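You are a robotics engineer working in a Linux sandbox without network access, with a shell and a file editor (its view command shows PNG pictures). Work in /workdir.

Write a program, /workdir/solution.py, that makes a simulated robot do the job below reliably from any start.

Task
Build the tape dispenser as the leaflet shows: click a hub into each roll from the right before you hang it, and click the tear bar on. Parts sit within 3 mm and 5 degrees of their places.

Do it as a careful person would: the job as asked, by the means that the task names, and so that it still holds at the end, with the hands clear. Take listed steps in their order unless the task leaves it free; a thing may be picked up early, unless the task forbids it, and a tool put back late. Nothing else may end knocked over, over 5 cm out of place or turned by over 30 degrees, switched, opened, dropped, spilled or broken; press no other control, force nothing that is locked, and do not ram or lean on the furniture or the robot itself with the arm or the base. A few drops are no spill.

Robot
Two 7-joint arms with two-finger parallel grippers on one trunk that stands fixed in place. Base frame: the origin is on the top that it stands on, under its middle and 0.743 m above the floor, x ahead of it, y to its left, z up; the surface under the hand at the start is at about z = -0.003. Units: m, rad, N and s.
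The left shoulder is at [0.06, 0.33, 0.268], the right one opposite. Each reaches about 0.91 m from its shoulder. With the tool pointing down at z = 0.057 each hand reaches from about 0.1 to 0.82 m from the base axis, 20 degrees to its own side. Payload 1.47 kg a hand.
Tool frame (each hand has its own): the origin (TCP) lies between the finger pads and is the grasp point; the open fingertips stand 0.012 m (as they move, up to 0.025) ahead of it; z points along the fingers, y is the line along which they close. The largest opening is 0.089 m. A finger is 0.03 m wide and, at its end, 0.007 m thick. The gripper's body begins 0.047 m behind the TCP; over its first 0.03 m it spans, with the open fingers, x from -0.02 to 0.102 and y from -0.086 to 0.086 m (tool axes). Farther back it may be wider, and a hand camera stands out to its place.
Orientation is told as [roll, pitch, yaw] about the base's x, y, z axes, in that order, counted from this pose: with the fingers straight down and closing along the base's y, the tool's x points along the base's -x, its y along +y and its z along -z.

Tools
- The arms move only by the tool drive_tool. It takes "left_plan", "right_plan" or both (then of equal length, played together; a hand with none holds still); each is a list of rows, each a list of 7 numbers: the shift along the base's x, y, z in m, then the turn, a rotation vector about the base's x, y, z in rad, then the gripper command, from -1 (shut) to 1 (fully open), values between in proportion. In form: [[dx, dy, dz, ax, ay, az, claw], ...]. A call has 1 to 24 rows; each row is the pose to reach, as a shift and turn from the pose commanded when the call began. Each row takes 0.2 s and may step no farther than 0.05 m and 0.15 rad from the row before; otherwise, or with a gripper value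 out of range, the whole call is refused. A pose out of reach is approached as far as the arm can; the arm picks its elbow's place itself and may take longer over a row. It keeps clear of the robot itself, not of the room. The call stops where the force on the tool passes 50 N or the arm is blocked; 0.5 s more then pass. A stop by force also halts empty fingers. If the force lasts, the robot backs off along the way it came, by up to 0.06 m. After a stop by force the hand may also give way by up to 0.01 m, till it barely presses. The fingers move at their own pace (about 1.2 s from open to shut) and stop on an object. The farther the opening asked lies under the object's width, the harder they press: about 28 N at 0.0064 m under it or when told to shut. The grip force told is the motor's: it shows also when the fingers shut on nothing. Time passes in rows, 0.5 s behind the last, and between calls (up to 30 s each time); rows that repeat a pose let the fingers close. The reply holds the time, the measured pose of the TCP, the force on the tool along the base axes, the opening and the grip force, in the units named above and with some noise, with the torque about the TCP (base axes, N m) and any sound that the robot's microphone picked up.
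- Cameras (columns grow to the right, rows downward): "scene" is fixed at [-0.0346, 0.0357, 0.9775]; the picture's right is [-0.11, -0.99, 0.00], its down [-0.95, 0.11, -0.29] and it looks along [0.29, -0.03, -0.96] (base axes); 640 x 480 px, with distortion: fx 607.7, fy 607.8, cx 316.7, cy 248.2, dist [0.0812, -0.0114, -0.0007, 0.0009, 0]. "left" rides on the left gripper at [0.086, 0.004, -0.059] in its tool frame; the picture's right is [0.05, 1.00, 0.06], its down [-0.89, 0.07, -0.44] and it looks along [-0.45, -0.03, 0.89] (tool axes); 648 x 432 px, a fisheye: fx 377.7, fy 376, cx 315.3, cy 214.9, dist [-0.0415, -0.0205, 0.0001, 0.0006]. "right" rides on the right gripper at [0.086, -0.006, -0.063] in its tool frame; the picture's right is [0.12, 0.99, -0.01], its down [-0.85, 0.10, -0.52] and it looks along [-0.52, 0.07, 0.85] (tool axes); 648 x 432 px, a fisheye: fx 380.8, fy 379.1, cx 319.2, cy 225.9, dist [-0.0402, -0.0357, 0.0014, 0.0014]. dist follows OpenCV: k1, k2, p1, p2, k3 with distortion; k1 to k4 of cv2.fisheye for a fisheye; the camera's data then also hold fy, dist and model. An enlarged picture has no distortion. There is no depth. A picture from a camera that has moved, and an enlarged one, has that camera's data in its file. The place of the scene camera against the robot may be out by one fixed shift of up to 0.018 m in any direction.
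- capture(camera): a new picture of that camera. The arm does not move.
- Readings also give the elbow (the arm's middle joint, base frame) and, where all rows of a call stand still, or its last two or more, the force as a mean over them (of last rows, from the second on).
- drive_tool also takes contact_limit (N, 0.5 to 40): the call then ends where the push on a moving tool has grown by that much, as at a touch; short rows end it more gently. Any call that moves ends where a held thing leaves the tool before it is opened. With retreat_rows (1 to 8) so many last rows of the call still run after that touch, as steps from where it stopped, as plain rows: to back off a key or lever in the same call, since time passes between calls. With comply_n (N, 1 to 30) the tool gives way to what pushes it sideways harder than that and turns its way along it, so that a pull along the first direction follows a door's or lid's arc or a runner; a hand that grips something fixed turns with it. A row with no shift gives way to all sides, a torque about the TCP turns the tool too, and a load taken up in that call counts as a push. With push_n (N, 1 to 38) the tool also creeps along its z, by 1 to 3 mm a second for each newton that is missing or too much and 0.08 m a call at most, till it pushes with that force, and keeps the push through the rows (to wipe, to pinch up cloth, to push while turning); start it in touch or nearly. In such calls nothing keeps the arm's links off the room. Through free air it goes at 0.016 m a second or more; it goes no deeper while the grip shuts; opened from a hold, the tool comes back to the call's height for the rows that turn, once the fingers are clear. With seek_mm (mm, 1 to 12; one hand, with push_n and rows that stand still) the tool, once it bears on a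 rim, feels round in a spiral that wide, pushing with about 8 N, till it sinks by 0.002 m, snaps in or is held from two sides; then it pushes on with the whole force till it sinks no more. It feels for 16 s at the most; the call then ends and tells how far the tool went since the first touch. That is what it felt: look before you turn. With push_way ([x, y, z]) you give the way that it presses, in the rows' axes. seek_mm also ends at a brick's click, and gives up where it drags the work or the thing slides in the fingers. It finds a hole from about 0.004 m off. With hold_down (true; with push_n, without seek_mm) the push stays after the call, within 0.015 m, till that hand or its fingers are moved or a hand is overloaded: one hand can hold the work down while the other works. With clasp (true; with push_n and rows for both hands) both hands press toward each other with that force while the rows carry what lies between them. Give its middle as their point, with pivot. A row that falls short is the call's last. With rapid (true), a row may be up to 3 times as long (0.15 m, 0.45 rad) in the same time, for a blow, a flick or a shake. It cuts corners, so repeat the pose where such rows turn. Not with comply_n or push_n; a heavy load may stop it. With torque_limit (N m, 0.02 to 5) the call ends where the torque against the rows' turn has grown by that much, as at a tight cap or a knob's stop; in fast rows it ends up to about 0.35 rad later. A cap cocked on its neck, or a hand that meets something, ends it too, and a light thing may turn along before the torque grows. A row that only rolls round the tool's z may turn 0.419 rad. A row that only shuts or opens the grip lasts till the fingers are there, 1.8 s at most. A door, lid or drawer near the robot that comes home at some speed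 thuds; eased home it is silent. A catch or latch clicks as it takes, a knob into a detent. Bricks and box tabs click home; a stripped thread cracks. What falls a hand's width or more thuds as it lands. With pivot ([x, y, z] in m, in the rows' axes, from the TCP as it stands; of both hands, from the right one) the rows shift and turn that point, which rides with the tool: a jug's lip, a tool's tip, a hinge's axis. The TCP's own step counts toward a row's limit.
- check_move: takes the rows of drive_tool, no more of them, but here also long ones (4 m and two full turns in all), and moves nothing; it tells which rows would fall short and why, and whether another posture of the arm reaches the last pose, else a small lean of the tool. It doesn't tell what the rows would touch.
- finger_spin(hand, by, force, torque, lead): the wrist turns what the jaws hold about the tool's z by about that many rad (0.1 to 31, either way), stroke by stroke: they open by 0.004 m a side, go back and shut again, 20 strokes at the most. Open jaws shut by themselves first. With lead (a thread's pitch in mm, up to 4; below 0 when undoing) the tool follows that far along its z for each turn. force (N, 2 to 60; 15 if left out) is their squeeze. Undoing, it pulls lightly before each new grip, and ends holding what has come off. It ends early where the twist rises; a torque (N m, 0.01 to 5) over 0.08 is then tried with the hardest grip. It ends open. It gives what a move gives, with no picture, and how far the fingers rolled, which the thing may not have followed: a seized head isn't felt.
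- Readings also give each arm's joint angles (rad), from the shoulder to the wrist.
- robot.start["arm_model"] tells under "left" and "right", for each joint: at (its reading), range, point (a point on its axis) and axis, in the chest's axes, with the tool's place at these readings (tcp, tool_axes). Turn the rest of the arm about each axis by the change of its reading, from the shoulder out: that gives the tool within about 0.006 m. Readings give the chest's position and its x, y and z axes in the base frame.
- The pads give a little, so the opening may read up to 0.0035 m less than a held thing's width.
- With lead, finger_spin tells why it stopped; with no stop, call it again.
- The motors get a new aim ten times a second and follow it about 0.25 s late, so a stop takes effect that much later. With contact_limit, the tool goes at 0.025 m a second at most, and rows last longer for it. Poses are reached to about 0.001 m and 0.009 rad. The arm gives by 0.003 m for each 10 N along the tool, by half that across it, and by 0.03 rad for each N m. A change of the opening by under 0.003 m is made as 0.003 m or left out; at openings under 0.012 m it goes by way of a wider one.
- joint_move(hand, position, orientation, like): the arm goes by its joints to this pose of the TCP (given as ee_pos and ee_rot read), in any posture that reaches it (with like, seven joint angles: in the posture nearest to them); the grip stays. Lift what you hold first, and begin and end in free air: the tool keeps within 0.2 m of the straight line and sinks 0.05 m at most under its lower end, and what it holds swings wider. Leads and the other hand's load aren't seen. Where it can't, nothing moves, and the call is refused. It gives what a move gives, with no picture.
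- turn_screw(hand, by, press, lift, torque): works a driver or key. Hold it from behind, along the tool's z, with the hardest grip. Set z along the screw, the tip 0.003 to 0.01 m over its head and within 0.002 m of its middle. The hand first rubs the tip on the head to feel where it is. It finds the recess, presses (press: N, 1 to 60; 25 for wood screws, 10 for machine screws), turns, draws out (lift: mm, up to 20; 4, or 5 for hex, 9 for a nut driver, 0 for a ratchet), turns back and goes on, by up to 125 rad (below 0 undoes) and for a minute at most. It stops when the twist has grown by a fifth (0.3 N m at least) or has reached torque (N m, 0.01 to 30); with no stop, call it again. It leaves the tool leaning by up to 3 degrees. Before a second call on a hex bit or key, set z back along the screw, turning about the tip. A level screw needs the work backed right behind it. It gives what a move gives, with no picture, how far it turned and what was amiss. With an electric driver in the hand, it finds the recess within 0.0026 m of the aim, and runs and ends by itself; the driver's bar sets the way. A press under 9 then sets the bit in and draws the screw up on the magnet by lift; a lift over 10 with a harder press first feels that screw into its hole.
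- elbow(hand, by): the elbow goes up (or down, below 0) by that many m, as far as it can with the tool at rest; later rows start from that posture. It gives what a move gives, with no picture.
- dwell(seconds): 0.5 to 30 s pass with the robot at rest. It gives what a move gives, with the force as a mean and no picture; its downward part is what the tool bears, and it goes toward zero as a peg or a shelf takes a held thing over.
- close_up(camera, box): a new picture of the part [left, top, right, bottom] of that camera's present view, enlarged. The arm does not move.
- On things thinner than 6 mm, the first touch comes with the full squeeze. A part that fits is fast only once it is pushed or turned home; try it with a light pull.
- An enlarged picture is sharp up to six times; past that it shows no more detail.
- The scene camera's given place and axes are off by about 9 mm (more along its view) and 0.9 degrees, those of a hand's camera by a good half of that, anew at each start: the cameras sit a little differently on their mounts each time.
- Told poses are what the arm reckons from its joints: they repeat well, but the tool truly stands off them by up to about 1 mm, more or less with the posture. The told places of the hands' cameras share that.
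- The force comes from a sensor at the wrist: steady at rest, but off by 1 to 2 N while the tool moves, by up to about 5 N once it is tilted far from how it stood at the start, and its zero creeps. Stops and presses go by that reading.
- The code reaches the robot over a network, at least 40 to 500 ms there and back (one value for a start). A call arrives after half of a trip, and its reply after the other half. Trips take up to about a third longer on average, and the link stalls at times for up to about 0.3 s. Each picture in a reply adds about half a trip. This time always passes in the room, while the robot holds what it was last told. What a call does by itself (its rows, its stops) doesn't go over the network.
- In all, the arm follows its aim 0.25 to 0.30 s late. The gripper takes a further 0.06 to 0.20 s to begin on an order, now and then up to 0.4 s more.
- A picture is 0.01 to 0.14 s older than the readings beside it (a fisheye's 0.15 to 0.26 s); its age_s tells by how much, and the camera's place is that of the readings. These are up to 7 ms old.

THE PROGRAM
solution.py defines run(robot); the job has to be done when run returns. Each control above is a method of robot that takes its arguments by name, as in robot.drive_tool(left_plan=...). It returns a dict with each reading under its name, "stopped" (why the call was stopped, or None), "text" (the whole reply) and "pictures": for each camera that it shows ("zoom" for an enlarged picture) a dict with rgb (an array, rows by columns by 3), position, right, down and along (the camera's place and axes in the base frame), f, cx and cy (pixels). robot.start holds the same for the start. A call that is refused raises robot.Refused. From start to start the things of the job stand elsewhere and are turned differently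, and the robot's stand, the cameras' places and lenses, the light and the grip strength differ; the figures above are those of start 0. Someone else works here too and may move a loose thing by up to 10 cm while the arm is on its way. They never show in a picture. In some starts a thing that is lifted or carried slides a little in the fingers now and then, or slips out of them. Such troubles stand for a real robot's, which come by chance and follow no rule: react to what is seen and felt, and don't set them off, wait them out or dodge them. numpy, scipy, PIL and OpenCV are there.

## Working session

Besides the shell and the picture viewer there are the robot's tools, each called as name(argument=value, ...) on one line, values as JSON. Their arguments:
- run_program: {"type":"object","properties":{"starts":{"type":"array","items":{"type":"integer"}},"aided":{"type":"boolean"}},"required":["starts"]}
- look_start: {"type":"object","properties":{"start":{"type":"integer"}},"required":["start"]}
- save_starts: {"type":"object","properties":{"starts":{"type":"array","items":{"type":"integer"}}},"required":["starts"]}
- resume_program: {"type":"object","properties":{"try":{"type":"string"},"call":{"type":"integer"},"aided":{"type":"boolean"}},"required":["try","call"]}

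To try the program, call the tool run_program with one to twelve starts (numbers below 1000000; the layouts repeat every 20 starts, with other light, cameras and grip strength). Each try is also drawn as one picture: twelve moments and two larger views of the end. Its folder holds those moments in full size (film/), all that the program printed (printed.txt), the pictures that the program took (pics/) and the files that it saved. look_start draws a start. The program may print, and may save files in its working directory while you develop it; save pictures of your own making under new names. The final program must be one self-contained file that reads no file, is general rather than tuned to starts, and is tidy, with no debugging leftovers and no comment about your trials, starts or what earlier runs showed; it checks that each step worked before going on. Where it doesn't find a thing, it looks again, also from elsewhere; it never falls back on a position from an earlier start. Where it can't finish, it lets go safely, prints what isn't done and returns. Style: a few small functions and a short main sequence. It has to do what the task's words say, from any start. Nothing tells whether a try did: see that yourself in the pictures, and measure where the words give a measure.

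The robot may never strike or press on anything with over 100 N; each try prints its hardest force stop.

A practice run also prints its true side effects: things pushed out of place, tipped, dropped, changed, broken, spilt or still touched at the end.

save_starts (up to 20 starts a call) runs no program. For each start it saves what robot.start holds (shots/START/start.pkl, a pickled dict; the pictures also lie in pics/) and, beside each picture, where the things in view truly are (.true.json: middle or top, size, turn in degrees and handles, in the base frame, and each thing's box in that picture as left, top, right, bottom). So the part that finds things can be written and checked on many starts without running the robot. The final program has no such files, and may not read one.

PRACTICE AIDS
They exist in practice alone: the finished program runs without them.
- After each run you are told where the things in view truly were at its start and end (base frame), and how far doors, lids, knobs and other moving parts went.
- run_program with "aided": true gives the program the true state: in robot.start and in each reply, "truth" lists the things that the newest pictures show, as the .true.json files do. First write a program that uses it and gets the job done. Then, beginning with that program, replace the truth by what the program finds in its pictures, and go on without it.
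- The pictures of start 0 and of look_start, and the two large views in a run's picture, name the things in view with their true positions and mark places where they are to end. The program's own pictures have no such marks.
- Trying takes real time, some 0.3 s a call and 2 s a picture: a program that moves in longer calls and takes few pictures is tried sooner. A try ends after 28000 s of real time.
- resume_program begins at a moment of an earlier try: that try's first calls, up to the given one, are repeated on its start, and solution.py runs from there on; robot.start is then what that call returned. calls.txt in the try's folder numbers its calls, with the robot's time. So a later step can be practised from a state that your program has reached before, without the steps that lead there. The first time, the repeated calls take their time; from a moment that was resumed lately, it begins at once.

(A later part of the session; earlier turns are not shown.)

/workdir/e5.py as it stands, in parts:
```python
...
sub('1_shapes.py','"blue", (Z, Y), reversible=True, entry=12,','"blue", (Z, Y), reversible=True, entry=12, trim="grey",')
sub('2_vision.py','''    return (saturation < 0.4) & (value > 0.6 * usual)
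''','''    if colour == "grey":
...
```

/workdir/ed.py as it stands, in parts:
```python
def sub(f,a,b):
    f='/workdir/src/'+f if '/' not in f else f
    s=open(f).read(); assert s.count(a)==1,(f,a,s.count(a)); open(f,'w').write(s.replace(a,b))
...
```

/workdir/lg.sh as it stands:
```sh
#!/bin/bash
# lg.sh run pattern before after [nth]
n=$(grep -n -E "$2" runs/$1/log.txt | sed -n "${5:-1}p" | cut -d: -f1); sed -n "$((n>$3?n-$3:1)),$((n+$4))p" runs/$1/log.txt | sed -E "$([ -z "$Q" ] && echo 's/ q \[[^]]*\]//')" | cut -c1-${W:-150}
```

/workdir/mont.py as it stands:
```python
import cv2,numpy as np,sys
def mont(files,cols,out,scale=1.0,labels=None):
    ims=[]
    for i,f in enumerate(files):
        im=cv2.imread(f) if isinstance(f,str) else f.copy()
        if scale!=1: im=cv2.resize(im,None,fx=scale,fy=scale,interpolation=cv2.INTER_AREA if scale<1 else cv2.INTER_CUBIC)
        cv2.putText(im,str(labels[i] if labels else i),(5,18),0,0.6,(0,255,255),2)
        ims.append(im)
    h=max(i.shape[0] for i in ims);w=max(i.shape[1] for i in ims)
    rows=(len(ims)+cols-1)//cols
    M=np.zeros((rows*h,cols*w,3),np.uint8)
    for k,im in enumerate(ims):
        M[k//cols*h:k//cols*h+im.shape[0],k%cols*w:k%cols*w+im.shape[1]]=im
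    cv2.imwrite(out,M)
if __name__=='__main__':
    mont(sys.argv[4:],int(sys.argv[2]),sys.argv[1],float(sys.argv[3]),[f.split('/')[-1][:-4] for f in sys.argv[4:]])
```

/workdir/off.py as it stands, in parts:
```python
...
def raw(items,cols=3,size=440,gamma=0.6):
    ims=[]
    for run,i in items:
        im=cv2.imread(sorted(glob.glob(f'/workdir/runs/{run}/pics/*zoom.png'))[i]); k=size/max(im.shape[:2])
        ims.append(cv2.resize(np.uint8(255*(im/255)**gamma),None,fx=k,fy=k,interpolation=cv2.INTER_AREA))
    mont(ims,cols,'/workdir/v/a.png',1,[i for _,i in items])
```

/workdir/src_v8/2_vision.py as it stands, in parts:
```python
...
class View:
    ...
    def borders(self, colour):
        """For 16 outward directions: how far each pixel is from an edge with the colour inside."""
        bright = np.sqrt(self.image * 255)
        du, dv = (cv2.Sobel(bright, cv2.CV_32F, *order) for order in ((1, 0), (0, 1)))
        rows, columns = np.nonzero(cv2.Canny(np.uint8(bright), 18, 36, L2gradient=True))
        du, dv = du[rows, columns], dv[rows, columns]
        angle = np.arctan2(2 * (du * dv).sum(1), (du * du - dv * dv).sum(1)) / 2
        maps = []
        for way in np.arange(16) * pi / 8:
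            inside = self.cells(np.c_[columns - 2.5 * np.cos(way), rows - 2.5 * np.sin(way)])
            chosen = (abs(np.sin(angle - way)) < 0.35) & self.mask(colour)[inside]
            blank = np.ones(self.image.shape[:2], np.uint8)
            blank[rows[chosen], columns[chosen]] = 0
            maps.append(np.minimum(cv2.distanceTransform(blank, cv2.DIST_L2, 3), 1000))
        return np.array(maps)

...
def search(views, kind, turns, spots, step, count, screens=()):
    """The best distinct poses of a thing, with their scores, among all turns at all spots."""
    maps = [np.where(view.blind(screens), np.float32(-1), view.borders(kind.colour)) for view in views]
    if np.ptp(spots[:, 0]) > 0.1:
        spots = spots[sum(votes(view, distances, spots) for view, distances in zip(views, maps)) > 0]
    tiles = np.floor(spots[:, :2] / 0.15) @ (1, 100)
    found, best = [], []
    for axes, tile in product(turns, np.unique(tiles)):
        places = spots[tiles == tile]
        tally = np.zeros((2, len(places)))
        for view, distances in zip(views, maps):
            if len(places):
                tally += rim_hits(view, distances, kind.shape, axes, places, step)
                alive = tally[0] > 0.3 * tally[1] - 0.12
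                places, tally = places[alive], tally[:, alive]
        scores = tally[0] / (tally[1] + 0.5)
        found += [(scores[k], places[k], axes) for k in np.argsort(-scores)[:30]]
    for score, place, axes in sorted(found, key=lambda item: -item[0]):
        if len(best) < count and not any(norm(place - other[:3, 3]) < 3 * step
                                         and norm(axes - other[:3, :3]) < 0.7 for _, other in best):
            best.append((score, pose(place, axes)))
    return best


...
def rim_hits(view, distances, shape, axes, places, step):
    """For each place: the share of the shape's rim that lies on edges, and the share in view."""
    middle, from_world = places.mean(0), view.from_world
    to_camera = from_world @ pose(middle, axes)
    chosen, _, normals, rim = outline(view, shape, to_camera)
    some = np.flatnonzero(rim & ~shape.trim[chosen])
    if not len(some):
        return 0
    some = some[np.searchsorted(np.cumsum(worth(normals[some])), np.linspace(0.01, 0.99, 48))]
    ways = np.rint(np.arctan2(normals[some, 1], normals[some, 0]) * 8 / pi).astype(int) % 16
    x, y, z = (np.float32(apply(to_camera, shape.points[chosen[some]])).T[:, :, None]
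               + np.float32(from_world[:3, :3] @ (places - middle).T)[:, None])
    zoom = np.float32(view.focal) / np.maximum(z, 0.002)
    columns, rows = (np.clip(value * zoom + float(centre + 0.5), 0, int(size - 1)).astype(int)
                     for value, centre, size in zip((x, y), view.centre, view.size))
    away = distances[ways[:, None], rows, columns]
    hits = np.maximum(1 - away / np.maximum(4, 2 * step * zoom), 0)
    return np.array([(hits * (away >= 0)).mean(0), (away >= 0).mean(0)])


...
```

run_program(starts=[200,209,300,302,303,304,307,308,311,312,315,319])

```text
start 200: the program ran to its end; ended at 1076 s after 425 calls; force stops 0; side effects: none; picture: runs/045_start200/film.png
truly, at the start (base frame, m): tape dispenser base middle [0.278, -0.043, 0.021], turned 19.0 degrees; side plate middle [0.371, 0.329, 0.04], turned 88.0 degrees; side plate middle [0.36, 0.26, 0.04], turned 96.0 degrees; side plate middle [0.367, 0.231, 0.04], turned 88.0 degrees; side plate middle [0.367, 0.167, 0.04], turned 88.0 degrees; guide roller middle [0.279, 0.259, 0.019], turned 178.0 degrees; silver reflective tape roll middle [0.356, -0.219, 0.042], turned 7.0 degrees; yellow reflective tape roll middle [0.243, -0.232, 0.042], turned 7.0 degrees; tear bar middle [0.231, 0.257, 0.017], turned 84.0 degrees; tape hub middle [0.368, -0.321, 0.029], turned -173.0 degrees; tape hub middle [0.255, -0.334, 0.029], turned 7.0 degrees; tape dispenser leaflet middle [0.561, -0.001, 0.13], turned -91.0 degrees; reflective tape tray middle [0.306, -0.279, 0.015], turned -83.0 degrees; dispenser parts tray middle [0.304, 0.258, 0.01], turned -92.0 degrees; small orange t-shirt middle [0.478, 0.537, 0.032], its own corners (two of the hem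, then the upper outer ends) [[0.448, 0.53, 0.002], [0.474, 0.52, 0.002], [0.539, 0.45, 0.002], [0.469, 0.638, 0.002]], the middle of its top edge [0.522, 0.564, 0.003], 20% lying open; ironing tub middle [0.39, 0.543, 0.034], turned -93.0 degrees
truly, at the end (base frame, m): tape dispenser base middle [0.278, -0.043, 0.021], turned 19.0 degrees; side plate middle [0.207, -0.028, 0.041], turned 19.0 degrees; side plate middle [0.287, -0.001, 0.041], turned -161.0 degrees; side plate middle [0.326, 0.013, 0.041], turned -161.0 degrees; side plate middle [0.247, -0.014, 0.041], turned -161.0 degrees; guide roller middle [0.289, -0.072, 0.036], turned -71.0 degrees; silver reflective tape roll middle [0.226, -0.021, 0.064], turned 109.0 degrees; yellow reflective tape roll middle [0.305, 0.005, 0.064], turned -70.0 degrees; tear bar middle [0.302, -0.111, 0.029], turned 19.0 degrees; tape hub middle [0.228, -0.02, 0.064], turned -71.0 degrees; tape hub middle [0.307, 0.006, 0.064], turned 109.0 degrees; reflective tape tray middle [0.306, -0.279, 0.015], turned -83.0 degrees; dispenser parts tray middle [0.304, 0.258, 0.01], turned -92.0 degrees; tape dispenser leaflet middle [0.561, -0.001, 0.13], turned -91.0 degrees; small orange t-shirt middle [0.307, 0.559, 0.032], its own corners (two of the hem, then the upper outer ends) [[0.223, 0.548, 0.003], [0.292, 0.563, 0.002], [0.347, 0.453, 0.002], [0.253, 0.635, 0.002]], the middle of its top edge [0.382, 0.529, 0.006], 20% lying open
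Setback: the silver roll has slid in the fingers.
The tape dispenser is built.
real 2321 cpu 201

start 209: the program ran to its end; ended at 1150 s after 446 calls; force stops 0; side effects: none; picture: runs/045_start209/film.png
truly, at the start (base frame, m): tape dispenser base middle [0.193, 0.109, 0.015], turned -149.0 degrees; side plate middle [0.493, 0.305, 0.034], turned 60.0 degrees; side plate middle [0.469, 0.241, 0.034], turned 61.0 degrees; side plate middle [0.444, 0.221, 0.034], turned 60.0 degrees; side plate middle [0.42, 0.179, 0.034], turned 60.0 degrees; guide roller middle [0.381, 0.286, 0.013], turned 150.0 degrees; silver reflective tape roll middle [0.227, -0.133, 0.036], turned -31.0 degrees; yellow reflective tape roll middle [0.13, -0.074, 0.036], turned -31.0 degrees; tear bar middle [0.339, 0.314, 0.011], turned -133.0 degrees; tape hub middle [0.175, -0.22, 0.023], turned -31.0 degrees; tape hub middle [0.079, -0.16, 0.023], turned -31.0 degrees; tape dispenser leaflet middle [0.532, -0.022, 0.124], turned -121.0 degrees; dispenser parts tray middle [0.402, 0.274, 0.004], turned -120.0 degrees; small orange t-shirt middle [0.545, 0.588, 0.027], its own corners (two of the hem, then the upper outer ends) [[0.466, 0.616, -0.002], [0.534, 0.598, -0.003], [0.532, 0.475, -0.004], [0.532, 0.68, -0.004]], the middle of its top edge [0.598, 0.526, 0.0], 20% lying open; ironing tub middle [0.612, 0.535, 0.028], turned -120.0 degrees; small orange t-shirt middle [0.687, 0.49, 0.026], its own corners (two of the hem, then the upper outer ends) [[0.657, 0.497, -0.003], [0.676, 0.476, -0.004], [0.701, 0.384, -0.004], [0.726, 0.583, -0.003]], the middle of its top edge [0.739, 0.493, -0.003], 21% lying open
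truly, at the end (base frame, m): tape dispenser base middle [0.193, 0.109, 0.015], turned -149.0 degrees; side plate middle [0.231, 0.089, 0.035], turned 31.0 degrees; side plate middle [0.159, 0.046, 0.035], turned -149.0 degrees; side plate middle [0.265, 0.11, 0.035], turned 31.0 degrees; side plate middle [0.194, 0.067, 0.035], turned 31.0 degrees; guide roller middle [0.177, 0.137, 0.03], turned -59.0 degrees; silver reflective tape roll middle [0.25, 0.101, 0.057], turned 121.0 degrees; yellow reflective tape roll middle [0.179, 0.058, 0.057], turned 121.0 degrees; tear bar middle [0.156, 0.17, 0.023], turned -149.0 degrees; tape hub middle [0.177, 0.057, 0.057], turned 121.0 degrees; tape hub middle [0.248, 0.1, 0.057], turned -59.0 degrees; dispenser parts tray middle [0.402, 0.274, 0.004], turned -120.0 degrees; reflective tape tray middle [0.151, -0.149, 0.009], turned -121.0 degrees; tape dispenser leaflet middle [0.532, -0.022, 0.124], turned -121.0 degrees; small orange t-shirt middle [0.545, 0.588, 0.027], its own corners (two of the hem, then the upper outer ends) [[0.466, 0.616, -0.002], [0.534, 0.598, -0.003], [0.532, 0.475, -0.004], [0.532, 0.68, -0.004]], the middle of its top edge [0.598, 0.526, 0.0], 20% lying open
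The tape dispenser is built.
real 2361 cpu 213

start 300: the program ran to its end; ended at 1092 s after 433 calls; force stops 0; side effects: none; picture: runs/045_start300/film.png
truly, at the start (base frame, m): tape dispenser base middle [0.278, -0.043, 0.021], turned 19.0 degrees; side plate middle [0.371, 0.329, 0.04], turned 88.0 degrees; side plate middle [0.36, 0.26, 0.04], turned 96.0 degrees; side plate middle [0.367, 0.231, 0.04], turned 88.0 degrees; side plate middle [0.367, 0.167, 0.04], turned 88.0 degrees; guide roller middle [0.279, 0.259, 0.019], turned 178.0 degrees; silver reflective tape roll middle [0.356, -0.219, 0.042], turned 7.0 degrees; yellow reflective tape roll middle [0.243, -0.232, 0.042], turned 7.0 degrees; tear bar middle [0.231, 0.257, 0.017], turned 84.0 degrees; tape hub middle [0.368, -0.321, 0.029], turned -173.0 degrees; tape hub middle [0.255, -0.334, 0.029], turned 7.0 degrees; tape dispenser leaflet middle [0.561, -0.001, 0.13], turned -91.0 degrees; reflective tape tray middle [0.306, -0.279, 0.015], turned -83.0 degrees; dispenser parts tray middle [0.304, 0.258, 0.01], turned -92.0 degrees
truly, at the end (base frame, m): tape dispenser base middle [0.278, -0.043, 0.021], turned 19.0 degrees; side plate middle [0.325, 0.013, 0.041], turned 19.0 degrees; side plate middle [0.246, -0.014, 0.041], turned -161.0 degrees; side plate middle [0.287, -0.001, 0.041], turned -161.0 degrees; side plate middle [0.206, -0.028, 0.041], turned 19.0 degrees; guide roller middle [0.289, -0.072, 0.036], turned -71.0 degrees; silver reflective tape roll middle [0.224, -0.021, 0.064], turned -71.0 degrees; yellow reflective tape roll middle [0.305, 0.006, 0.064], turned -71.0 degrees; tear bar middle [0.302, -0.111, 0.029], turned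 -161.0 degrees; tape hub middle [0.226, -0.021, 0.064], turned 109.0 degrees; tape hub middle [0.307, 0.007, 0.064], turned 109.0 degrees; reflective tape tray middle [0.306, -0.279, 0.015], turned -83.0 degrees; dispenser parts tray middle [0.304, 0.258, 0.01], turned -92.0 degrees; tape dispenser leaflet middle [0.561, -0.001, 0.13], turned -91.0 degrees; small orange t-shirt middle [0.307, 0.559, 0.032], its own corners (two of the hem, then the upper outer ends) [[0.223, 0.548, 0.003], [0.292, 0.563, 0.002], [0.347, 0.453, 0.002], [0.253, 0.635, 0.002]], the middle of its top edge [0.382, 0.529, 0.006], 20% lying open
The tape dispenser is built.
real 2251 cpu 197

start 302: the program ran to its end; ended at 954 s after 393 calls; force stops 0; side effects: none; picture: runs/045_start302/film.png
truly, at the start (base frame, m): tape dispenser base middle [0.31, -0.039, 0.024], turned 101.0 degrees; side plate middle [0.4, 0.265, 0.043], turned 89.0 degrees; side plate middle [0.399, 0.215, 0.043], turned 89.0 degrees; side plate middle [0.402, 0.184, 0.043], turned 100.0 degrees; side plate middle [0.403, 0.133, 0.043], turned 74.0 degrees; guide roller middle [0.308, 0.192, 0.022], turned -1.0 degrees; silver reflective tape roll middle [0.361, -0.255, 0.046], turned 174.0 degrees; yellow reflective tape roll middle [0.245, -0.242, 0.046], turned 174.0 degrees; tear bar middle [0.257, 0.159, 0.015], turned 82.0 degrees; tape hub middle [0.349, -0.36, 0.033], turned 174.0 degrees; tape hub middle [0.233, -0.347, 0.033], turned 174.0 degrees; tape dispenser leaflet middle [0.56, -0.085, 0.132], turned -93.0 degrees; dispenser parts tray middle [0.333, 0.191, 0.013], turned -91.0 degrees; reflective tape tray middle [0.296, -0.303, 0.018], turned -96.0 degrees
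truly, at the end (base frame, m): tape dispenser base middle [0.31, -0.039, 0.024], turned 101.0 degrees; side plate middle [0.278, -0.068, 0.044], turned -79.0 degrees; side plate middle [0.26, 0.017, 0.044], turned 101.0 degrees; side plate middle [0.268, -0.025, 0.044], turned -79.0 degrees; side plate middle [0.285, -0.109, 0.044], turned 101.0 degrees; guide roller middle [0.342, -0.033, 0.04], turned -169.0 degrees; silver reflective tape roll middle [0.282, -0.092, 0.068], turned -169.0 degrees; yellow reflective tape roll middle [0.264, -0.007, 0.068], turned -177.0 degrees; tear bar middle [0.382, -0.025, 0.032], turned 101.0 degrees; tape hub middle [0.281, -0.089, 0.068], turned 11.0 degrees; tape hub middle [0.264, -0.005, 0.068], turned 11.0 degrees; reflective tape tray middle [0.296, -0.303, 0.018], turned -96.0 degrees; dispenser parts tray middle [0.333, 0.191, 0.013], turned -91.0 degrees; tape dispenser leaflet middle [0.56, -0.085, 0.132], turned -93.0 degrees; small orange t-shirt middle [0.331, 0.529, 0.035], its own corners (two of the hem, then the upper outer ends) [[0.248, 0.52, 0.006], [0.317, 0.533, 0.005], [0.369, 0.422, 0.004], [0.28, 0.607, 0.004]], the middle of its top edge [0.406, 0.497, 0.008], 20% lying open; ironing tub middle [0.414, 0.511, 0.037], turned -94.0 degrees
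The tape dispenser is built.
real 2127 cpu 198

start 303: the simulator could not run this start; take another

start 304: the simulator could not run this start; take another

start 307: the simulator could not run this start; take another

start 308: the program ran to its end; ended at 1149 s after 410 calls; force stops 0; side effects: none; picture: runs/045_start308/film.png
truly, at the start (base frame, m): tape dispenser base middle [0.337, -0.045, 0.024], turned 114.0 degrees; side plate middle [0.446, 0.288, 0.046], turned 81.0 degrees; side plate middle [0.417, 0.215, 0.046], turned 91.0 degrees; side plate middle [0.43, 0.181, 0.046], turned 82.0 degrees; side plate middle [0.422, 0.128, 0.046], turned 81.0 degrees; guide roller middle [0.337, 0.223, 0.022], turned -9.0 degrees; silver reflective tape roll middle [0.371, -0.254, 0.048], turned 171.0 degrees; yellow reflective tape roll middle [0.247, -0.234, 0.048], turned 171.0 degrees; tear bar middle [0.282, 0.238, 0.021], turned -90.0 degrees; tape hub middle [0.352, -0.366, 0.034], turned 171.0 degrees; tape hub middle [0.228, -0.346, 0.034], turned 171.0 degrees; tape dispenser leaflet middle [0.58, -0.157, 0.131], turned -96.0 degrees; dispenser parts tray middle [0.365, 0.219, 0.013], turned -99.0 degrees; reflective tape tray middle [0.299, -0.303, 0.018], turned -99.0 degrees
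truly, at the end (base frame, m): tape dispenser base middle [0.337, -0.045, 0.024], turned 114.0 degrees; side plate middle [0.271, 0.001, 0.047], turned 114.0 degrees; side plate middle [0.328, -0.126, 0.047], turned 114.0 degrees; side plate middle [0.309, -0.084, 0.047], turned 114.0 degrees; side plate middle [0.29, -0.041, 0.047], turned 114.0 degrees; guide roller middle [0.369, -0.031, 0.042], turned -156.0 degrees; silver reflective tape roll middle [0.321, -0.108, 0.072], turned -155.0 degrees; yellow reflective tape roll middle [0.282, -0.023, 0.072], turned -156.0 degrees; tear bar middle [0.409, -0.013, 0.034], turned 114.0 degrees; tape hub middle [0.319, -0.105, 0.072], turned 25.0 degrees; tape hub middle [0.281, -0.02, 0.072], turned 24.0 degrees; dispenser parts tray middle [0.364, 0.219, 0.013], turned -99.0 degrees; reflective tape tray middle [0.299, -0.303, 0.018], turned -99.0 degrees; tape dispenser leaflet middle [0.58, -0.157, 0.131], turned -96.0 degrees; small orange t-shirt middle [0.379, 0.548, 0.034], its own corners (two of the hem, then the upper outer ends) [[0.295, 0.544, 0.005], [0.365, 0.553, 0.004], [0.41, 0.439, 0.004], [0.332, 0.629, 0.004]], the middle of its top edge [0.452, 0.511, 0.008], 20% lying open; ironing tub middle [0.461, 0.525, 0.04], turned -98.0 degrees
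Setback: the left hand did not arrive: out of reach.
The tape dispenser is built.
real 2255 cpu 191

start 311: the simulator could not run this start; take another

start 312: the program ran to its end; ended at 1326 s after 488 calls; force stops 0; side effects: none; picture: runs/045_start312/film.png
truly, at the start (base frame, m): tape dispenser base middle [0.372, -0.022, 0.019], turned 2.0 degrees; side plate middle [0.372, 0.319, 0.04], turned 99.0 degrees; side plate middle [0.38, 0.266, 0.04], turned 99.0 degrees; side plate middle [0.391, 0.232, 0.04], turned 104.0 degrees; side plate middle [0.4, 0.19, 0.04], turned 103.0 degrees; guide roller middle [0.302, 0.224, 0.013], turned -178.0 degrees; silver reflective tape roll middle [0.448, -0.204, 0.043], turned -171.0 degrees; yellow reflective tape roll middle [0.327, -0.224, 0.043], turned -172.0 degrees; tear bar middle [0.223, 0.228, 0.01], turned -70.0 degrees; tape hub middle [0.466, -0.315, 0.029], turned -171.0 degrees; tape hub middle [0.344, -0.335, 0.029], turned -171.0 degrees; tape dispenser leaflet middle [0.614, -0.014, 0.127], turned -81.0 degrees; dispenser parts tray middle [0.315, 0.23, 0.008], turned -81.0 degrees; reflective tape tray middle [0.396, -0.272, 0.013], turned -81.0 degrees
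truly, at the end (base frame, m): tape dispenser base middle [0.372, -0.022, 0.019], turned 2.0 degrees; side plate middle [0.348, 0.018, 0.041], turned -178.0 degrees; side plate middle [0.394, 0.02, 0.041], turned -178.0 degrees; side plate middle [0.303, 0.016, 0.041], turned -178.0 degrees; side plate middle [0.439, 0.022, 0.041], turned 3.0 degrees; guide roller middle [0.374, -0.056, 0.036], turned 93.0 degrees; silver reflective tape roll middle [0.322, 0.017, 0.066], turned -88.0 degrees; yellow reflective tape roll middle [0.414, 0.021, 0.066], turned -88.0 degrees; tear bar middle [0.375, -0.099, 0.029], turned 2.0 degrees; tape hub middle [0.417, 0.021, 0.066], turned -88.0 degrees; tape hub middle [0.325, 0.017, 0.066], turned -88.0 degrees; dispenser parts tray middle [0.315, 0.23, 0.008], turned -81.0 degrees; reflective tape tray middle [0.396, -0.272, 0.013], turned -81.0 degrees; tape dispenser leaflet middle [0.614, -0.014, 0.127], turned -81.0 degrees
Setback: the base is not where it was.
Setback: the hub does not click in from this side.
The tape dispenser is built.
real 2589 cpu 221

start 315: the program ran to its end; ended at 1107 s after 409 calls; force stops 0; side effects: none; picture: runs/045_start315/film.png
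truly, at the start (base frame, m): tape dispenser base middle [0.283, -0.022, 0.014], turned 40.0 degrees; side plate middle [0.384, 0.305, 0.032], turned -119.0 degrees; side plate middle [0.369, 0.258, 0.032], turned 76.0 degrees; side plate middle [0.369, 0.173, 0.032], turned 77.0 degrees; side plate middle [0.346, 0.149, 0.032], turned 76.0 degrees; guide roller middle [0.281, 0.238, 0.012], turned 166.0 degrees; silver reflective tape roll middle [0.317, -0.232, 0.034], turned 2.0 degrees; yellow reflective tape roll middle [0.209, -0.236, 0.034], turned 1.0 degrees; tear bar middle [0.216, 0.248, 0.01], turned 67.0 degrees; tape hub middle [0.321, -0.33, 0.022], turned 2.0 degrees; tape hub middle [0.212, -0.334, 0.022], turned 2.0 degrees; tape dispenser leaflet middle [0.536, -0.096, 0.124], turned -94.0 degrees; dispenser parts tray middle [0.304, 0.232, 0.003], turned -104.0 degrees; reflective tape tray middle [0.265, -0.285, 0.008], turned -88.0 degrees
truly, at the end (base frame, m): tape dispenser base middle [0.283, -0.022, 0.014], turned 40.0 degrees; side plate middle [0.215, -0.033, 0.033], turned 40.0 degrees; side plate middle [0.245, -0.008, 0.033], turned -140.0 degrees; side plate middle [0.276, 0.018, 0.033], turned -140.0 degrees; side plate middle [0.306, 0.043, 0.033], turned -140.0 degrees; guide roller middle [0.302, -0.046, 0.029], turned 130.0 degrees; silver reflective tape roll middle [0.227, -0.022, 0.055], turned -50.0 degrees; yellow reflective tape roll middle [0.289, 0.029, 0.055], turned -50.0 degrees; tear bar middle [0.327, -0.074, 0.022], turned -140.0 degrees; tape hub middle [0.229, -0.021, 0.055], turned -50.0 degrees; tape hub middle [0.291, 0.03, 0.055], turned -50.0 degrees; reflective tape tray middle [0.265, -0.285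, 0.008], turned -88.0 degrees; dispenser parts tray middle [0.304, 0.232, 0.003], turned -104.0 degrees; tape dispenser leaflet middle [0.536, -0.096, 0.124], turned -94.0 degrees; ironing tub middle [0.383, 0.538, 0.032], turned -95.0 degrees; small orange t-shirt middle [0.47, 0.529, 0.027], its own corners (two of the hem, then the upper outer ends) [[0.44, 0.522, -0.003], [0.466, 0.511, -0.003], [0.527, 0.439, -0.004], [0.466, 0.63, -0.003]], the middle of its top edge [0.516, 0.554, -0.003], 20% lying open
The tape dispenser is built.
real 2334 cpu 194

start 319: the program ran to its end; ended at 1056 s after 434 calls; force stops 0; side effects: none; picture: runs/045_start319/film.png
truly, at the start (base frame, m): tape dispenser base middle [0.304, -0.016, 0.018], turned -115.0 degrees; side plate middle [0.5, 0.31, 0.039], turned 77.0 degrees; side plate middle [0.488, 0.274, 0.039], turned 79.0 degrees; side plate middle [0.478, 0.223, 0.039], turned 79.0 degrees; side plate middle [0.468, 0.172, 0.039], turned 79.0 degrees; guide roller middle [0.391, 0.267, 0.016], turned 169.0 degrees; silver reflective tape roll middle [0.372, -0.23, 0.041], turned -3.0 degrees; yellow reflective tape roll middle [0.252, -0.223, 0.041], turned -3.0 degrees; tear bar middle [0.34, 0.245, 0.009], turned -92.0 degrees; tape hub middle [0.367, -0.339, 0.028], turned 177.0 degrees; tape hub middle [0.247, -0.332, 0.028], turned 177.0 degrees; tape dispenser leaflet middle [0.604, -0.079, 0.126], turned -103.0 degrees; reflective tape tray middle [0.31, -0.284, 0.012], turned -93.0 degrees; dispenser parts tray middle [0.417, 0.262, 0.007], turned -101.0 degrees; small orange t-shirt middle [0.449, 0.555, 0.029], its own corners (two of the hem, then the upper outer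 ends) [[0.365, 0.557, 0.0], [0.435, 0.561, -0.001], [0.472, 0.444, -0.002], [0.408, 0.639, -0.002]], the middle of its top edge [0.518, 0.513, 0.002], 20% lying open; ironing tub middle [0.529, 0.526, 0.032], turned -102.0 degrees
truly, at the end (base frame, m): tape dispenser base middle [0.304, -0.016, 0.018], turned -115.0 degrees; side plate middle [0.311, -0.093, 0.04], turned 65.0 degrees; side plate middle [0.33, -0.054, 0.04], turned -115.0 degrees; side plate middle [0.35, -0.012, 0.04], turned -115.0 degrees; side plate middle [0.368, 0.027, 0.04], turned 65.0 degrees; guide roller middle [0.274, -0.002, 0.035], turned -25.0 degrees; silver reflective tape roll middle [0.36, 0.009, 0.064], turned -26.0 degrees; yellow reflective tape roll middle [0.322, -0.07, 0.064], turned 155.0 degrees; tear bar middle [0.236, 0.016, 0.027], turned 64.0 degrees; tape hub middle [0.359, 0.007, 0.064], turned 155.0 degrees; tape hub middle [0.321, -0.073, 0.064], turned 155.0 degrees; reflective tape tray middle [0.31, -0.284, 0.012], turned -93.0 degrees; dispenser parts tray middle [0.417, 0.262, 0.007], turned -101.0 degrees; tape dispenser leaflet middle [0.604, -0.079, 0.126], turned -103.0 degrees; small orange t-shirt middle [0.449, 0.555, 0.029], its own corners (two of the hem, then the upper outer ends) [[0.365, 0.557, 0.0], [0.435, 0.561, -0.001], [0.472, 0.444, -0.002], [0.408, 0.639, -0.002]], the middle of its top edge [0.518, 0.513, 0.002], 20% lying open; ironing tub middle [0.529, 0.526, 0.032], turned -102.0 degrees
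The tape dispenser is built.
real 2269 cpu 217
```

```bash
cd /workdir; ls -d runs/045*; ls runs/045_start303 2>/dev/null; grep -h INSPECT runs/045_start302/log.txt | tail -2; W=220 ./lg.sh 045_start308 PRINT 3 1; rm -f v/a.png; python3 - <<'E'
from off import *
R='045_start302'
raw([(R,-2),(R,-1)],2,600)
E
df -h /workdir | tail -1; free -g | head -2
```

```text
runs/045_start200
runs/045_start209
runs/045_start300
runs/045_start302
runs/045_start303
runs/045_start304
runs/045_start307
runs/045_start308
runs/045_start311
runs/045_start312
runs/045_start315
runs/045_start319
pics
printed.txt
solution.py
INSPECT silver roll 0.788 0.834 [-0.59 0.021 0.144] 0.792
INSPECT yellow roll 0.688 0.779 [-0.425 1.12 -0.156] 0.573
  #366 elbow left [0.081 0.255 0.555]
KEYS {'left hand out of reach, approached as far as the arm can': 'row 8 (row 8: joint 6, 7 at its end (1 is at the shoulder); short by 0.001 m and 0.087 rad)'}
  #367 l 1051 [297.3 -18 183.9] [-0.541 -0.417 0.92] F [1.0, -1.1, -2.5] w 86.1  left hand out of reach, approached as far as the arm can: row 8 (row 8: joint 6, 7 at its end (1 is at the shoulder); short by 0.001 m and 
PRINT Setback: the left hand did not arrive: out of reach.
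  #368 l 1052.8 [296.4 -18.1 183.5] [-0.541 -0.417 0.92] F [0.9, -1.1, -2.3] w 86.1 
/dev/vda        252G  6.5G   75G   8% /
               total        used        free      shared  buff/cache   available
Mem:               3           0           3           0           0           3
```

View /workdir/v/a.png

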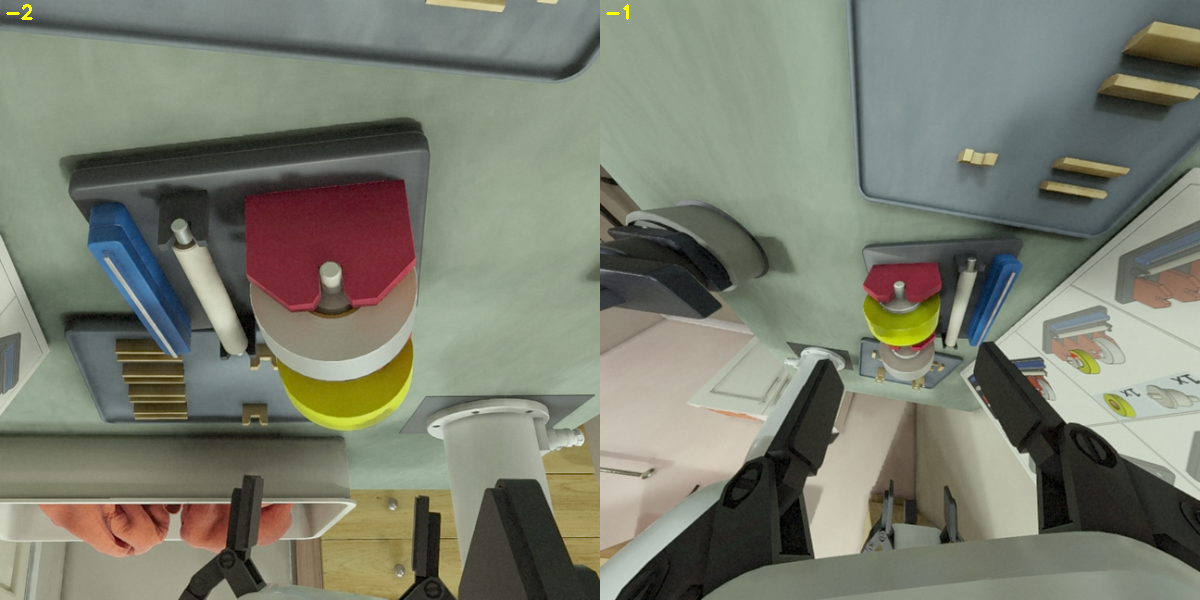

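```bash
cd /workdir; for n in 303 304 307 311; do echo $n $(ls runs/045_start$n/pics | wc -l) $(ls -lt --time-style=full-iso runs/045_start$n/pics | sed -n 2p | awk '{print $7,$9}'); head -c 300 runs/045_start$n/printed.txt; done; W=160 ./lg.sh 045_start308 PRINT 0 30 | grep -v view | cut -c1-130 | head -30
```

```text
303 38 00:00:00.000000000 000_left.json
304 36 00:00:00.000000000 000_left.json
307 30 00:00:00.000000000 000_left.json
311 36 00:00:00.000000000 000_left.json
PRINT Setback: the left hand did not arrive: out of reach.
  #368 l 1052.8 [296.4 -18.1 183.5] [-0.541 -0.417 0.92] F [0.9, -1.1, -2.3] w 86.1 
  #369 JM left 1054.5 [406.9 -9.1 288.5] [-0.873 -0.285 1.49] [0.253 0.637 1.29 1.89 1.64 -1.58 -2.95] 0.086 None
  #370 JM left 1056.5 [478.6 47.5 443] [-1.13 -0.022 1.85] [0.253 0.431 1.1 1.56 1.63 -1.59 -2.96] 0.086 None
  #371 JM left 1058.4 [474.4 149.8 620] [-1.32 0.378 2.1] [0.251 0.222 0.929 1.23 1.62 -1.61 -2.95] 0.086 None
  #372 JM left 1060.3 [376.8 286.4 774.1] [-1.49 0.859 2.22] [0.134 -0.01 0.848 0.908 1.62 -1.61 -2.95] 0.086 None
  #373 JM left 1062.8 [408.5 196.6 964.7] [-2.82 0.866 0.538] [0.161 0.003 0.848 0.89 1.21 -0.864 -2.23] 0.086 None
STEP yellow roll
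chose 0.652 left [0.281 -0.019 0.072] [-0.216 0.477 0] -1.16
  #375 l 1067.6 [367.4 128.8 714.5] [1.13 1.09 -1.88] F [1.4, 0.5, -3.2] w 86.1 
  #376 elbow left [0.061 0.286 0.562]
  #377 elbow left [0.061 0.286 0.562]
  #378 elbow left [0.061 0.286 0.562]
  #379 l 1076.2 [323.6 54.5 444.5] [0.433 0.092 -1.86] F [0.1, -1.0, -2.6] w 86.1 
  #380 elbow left [0.089 0.284 0.561]
  #381 elbow left [0.089 0.284 0.561]
  #382 elbow left [0.089 0.284 0.561]
  #383 l 1085 [279.9 -19.3 175] [-0.529 -0.009 -1.16] F [0.2, 0.4, -1.4] w 86.1 
  #384 elbow left [0.276 0.271 0.464]
  #385 elbow left [0.276 0.271 0.464]
  #386 elbow left [0.276 0.271 0.464]
  #387 l 1091.1 [280.6 -18.7 175.1] [-0.527 -0.009 -1.16] F [0.6, 0.3, -0.8] w 86.1 
  #388 elbow left [0.276 0.271 0.464]
  #389 elbow left [0.276 0.271 0.464]
  #390 elbow left [0.276 0.271 0.464]
confirm base [0.779 0.747] [1159 952] [1.55 -1.25 -0.21 -0.938 0.466 -0.436]
fits yellow roll [0.858]
fits yellow roll [0.857 0.662 0.853 0.859 0.854 0.631]
hold yellow roll 0.858 0.859 [-0.285 -0.596 -1.07] [0.02 0.001 0.005] [-2.41 -0.166 -0.226]
```

```bash
cd /workdir; python3 - <<'E'
from ed import *
sub('2_vision.py','''            maps.append(np.minimum(cv2.distanceTransform(blank, cv2.DIST_L2, 3), 1000))''','''            maps.append(np.float16(np.minimum(cv2.distanceTransform(blank, cv2.DIST_L2, 3), 1000)))''')
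sub('2_vision.py','np.float32(-1)','np.float16(-1)')
sub('2_vision.py','''    away = distances[ways[:, None], rows, columns]''','''    away = np.float32(distances[ways[:, None], rows, columns])''')
E
python3 /tmp/mem.py | tail -2; cat src/t_drop.py; ./build.sh
```

```text
hub 308 244 66.2
grippers 308 244 67.1


# ================= development only: lets go of some parts on purpose, to try the recovery
_drive, DROPS = Hand.drive, {}
def _faulty(self, poses, **options):
    if not DROPS:
        rng = np.random.default_rng(int(self.robot.start["pictures"]["scene"]["rgb"].sum()) + SALT)
        DROPS.update({str(k): int(rng.integers(2, 6)) for k in rng.choice(DROP_KINDS, DROP_COUNT, replace=False)}, x=0)
        note("DROPS", DROPS)
    arrived = _drive(self, poses, **options)
    for part in BENCH[0].carried_by(self):
        key = part.kind.name.split()[-1] + "+" * (part.kind in WITH_HUB.values())
        if arrived and self.claw == -1 and DROPS.get(key, 0) > 0:
            DROPS[key] -= 1
            if not DROPS[key]:
                print("DROP", key, (self.pose[:3, 3] * 1000).round())
                self.jaws(self.opening + 0.012); self.jaws(0)
                self.reply = dict(self.reply, stopped="the held thing left the tool"); self.aim = self.pose
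                return False
    return arrived
Hand.drive = _faulty
SALT, DROP_COUNT, DROP_KINDS = 1, 3, ["plate", "roller", "bar", "hub", "roll", "roll+"]
```

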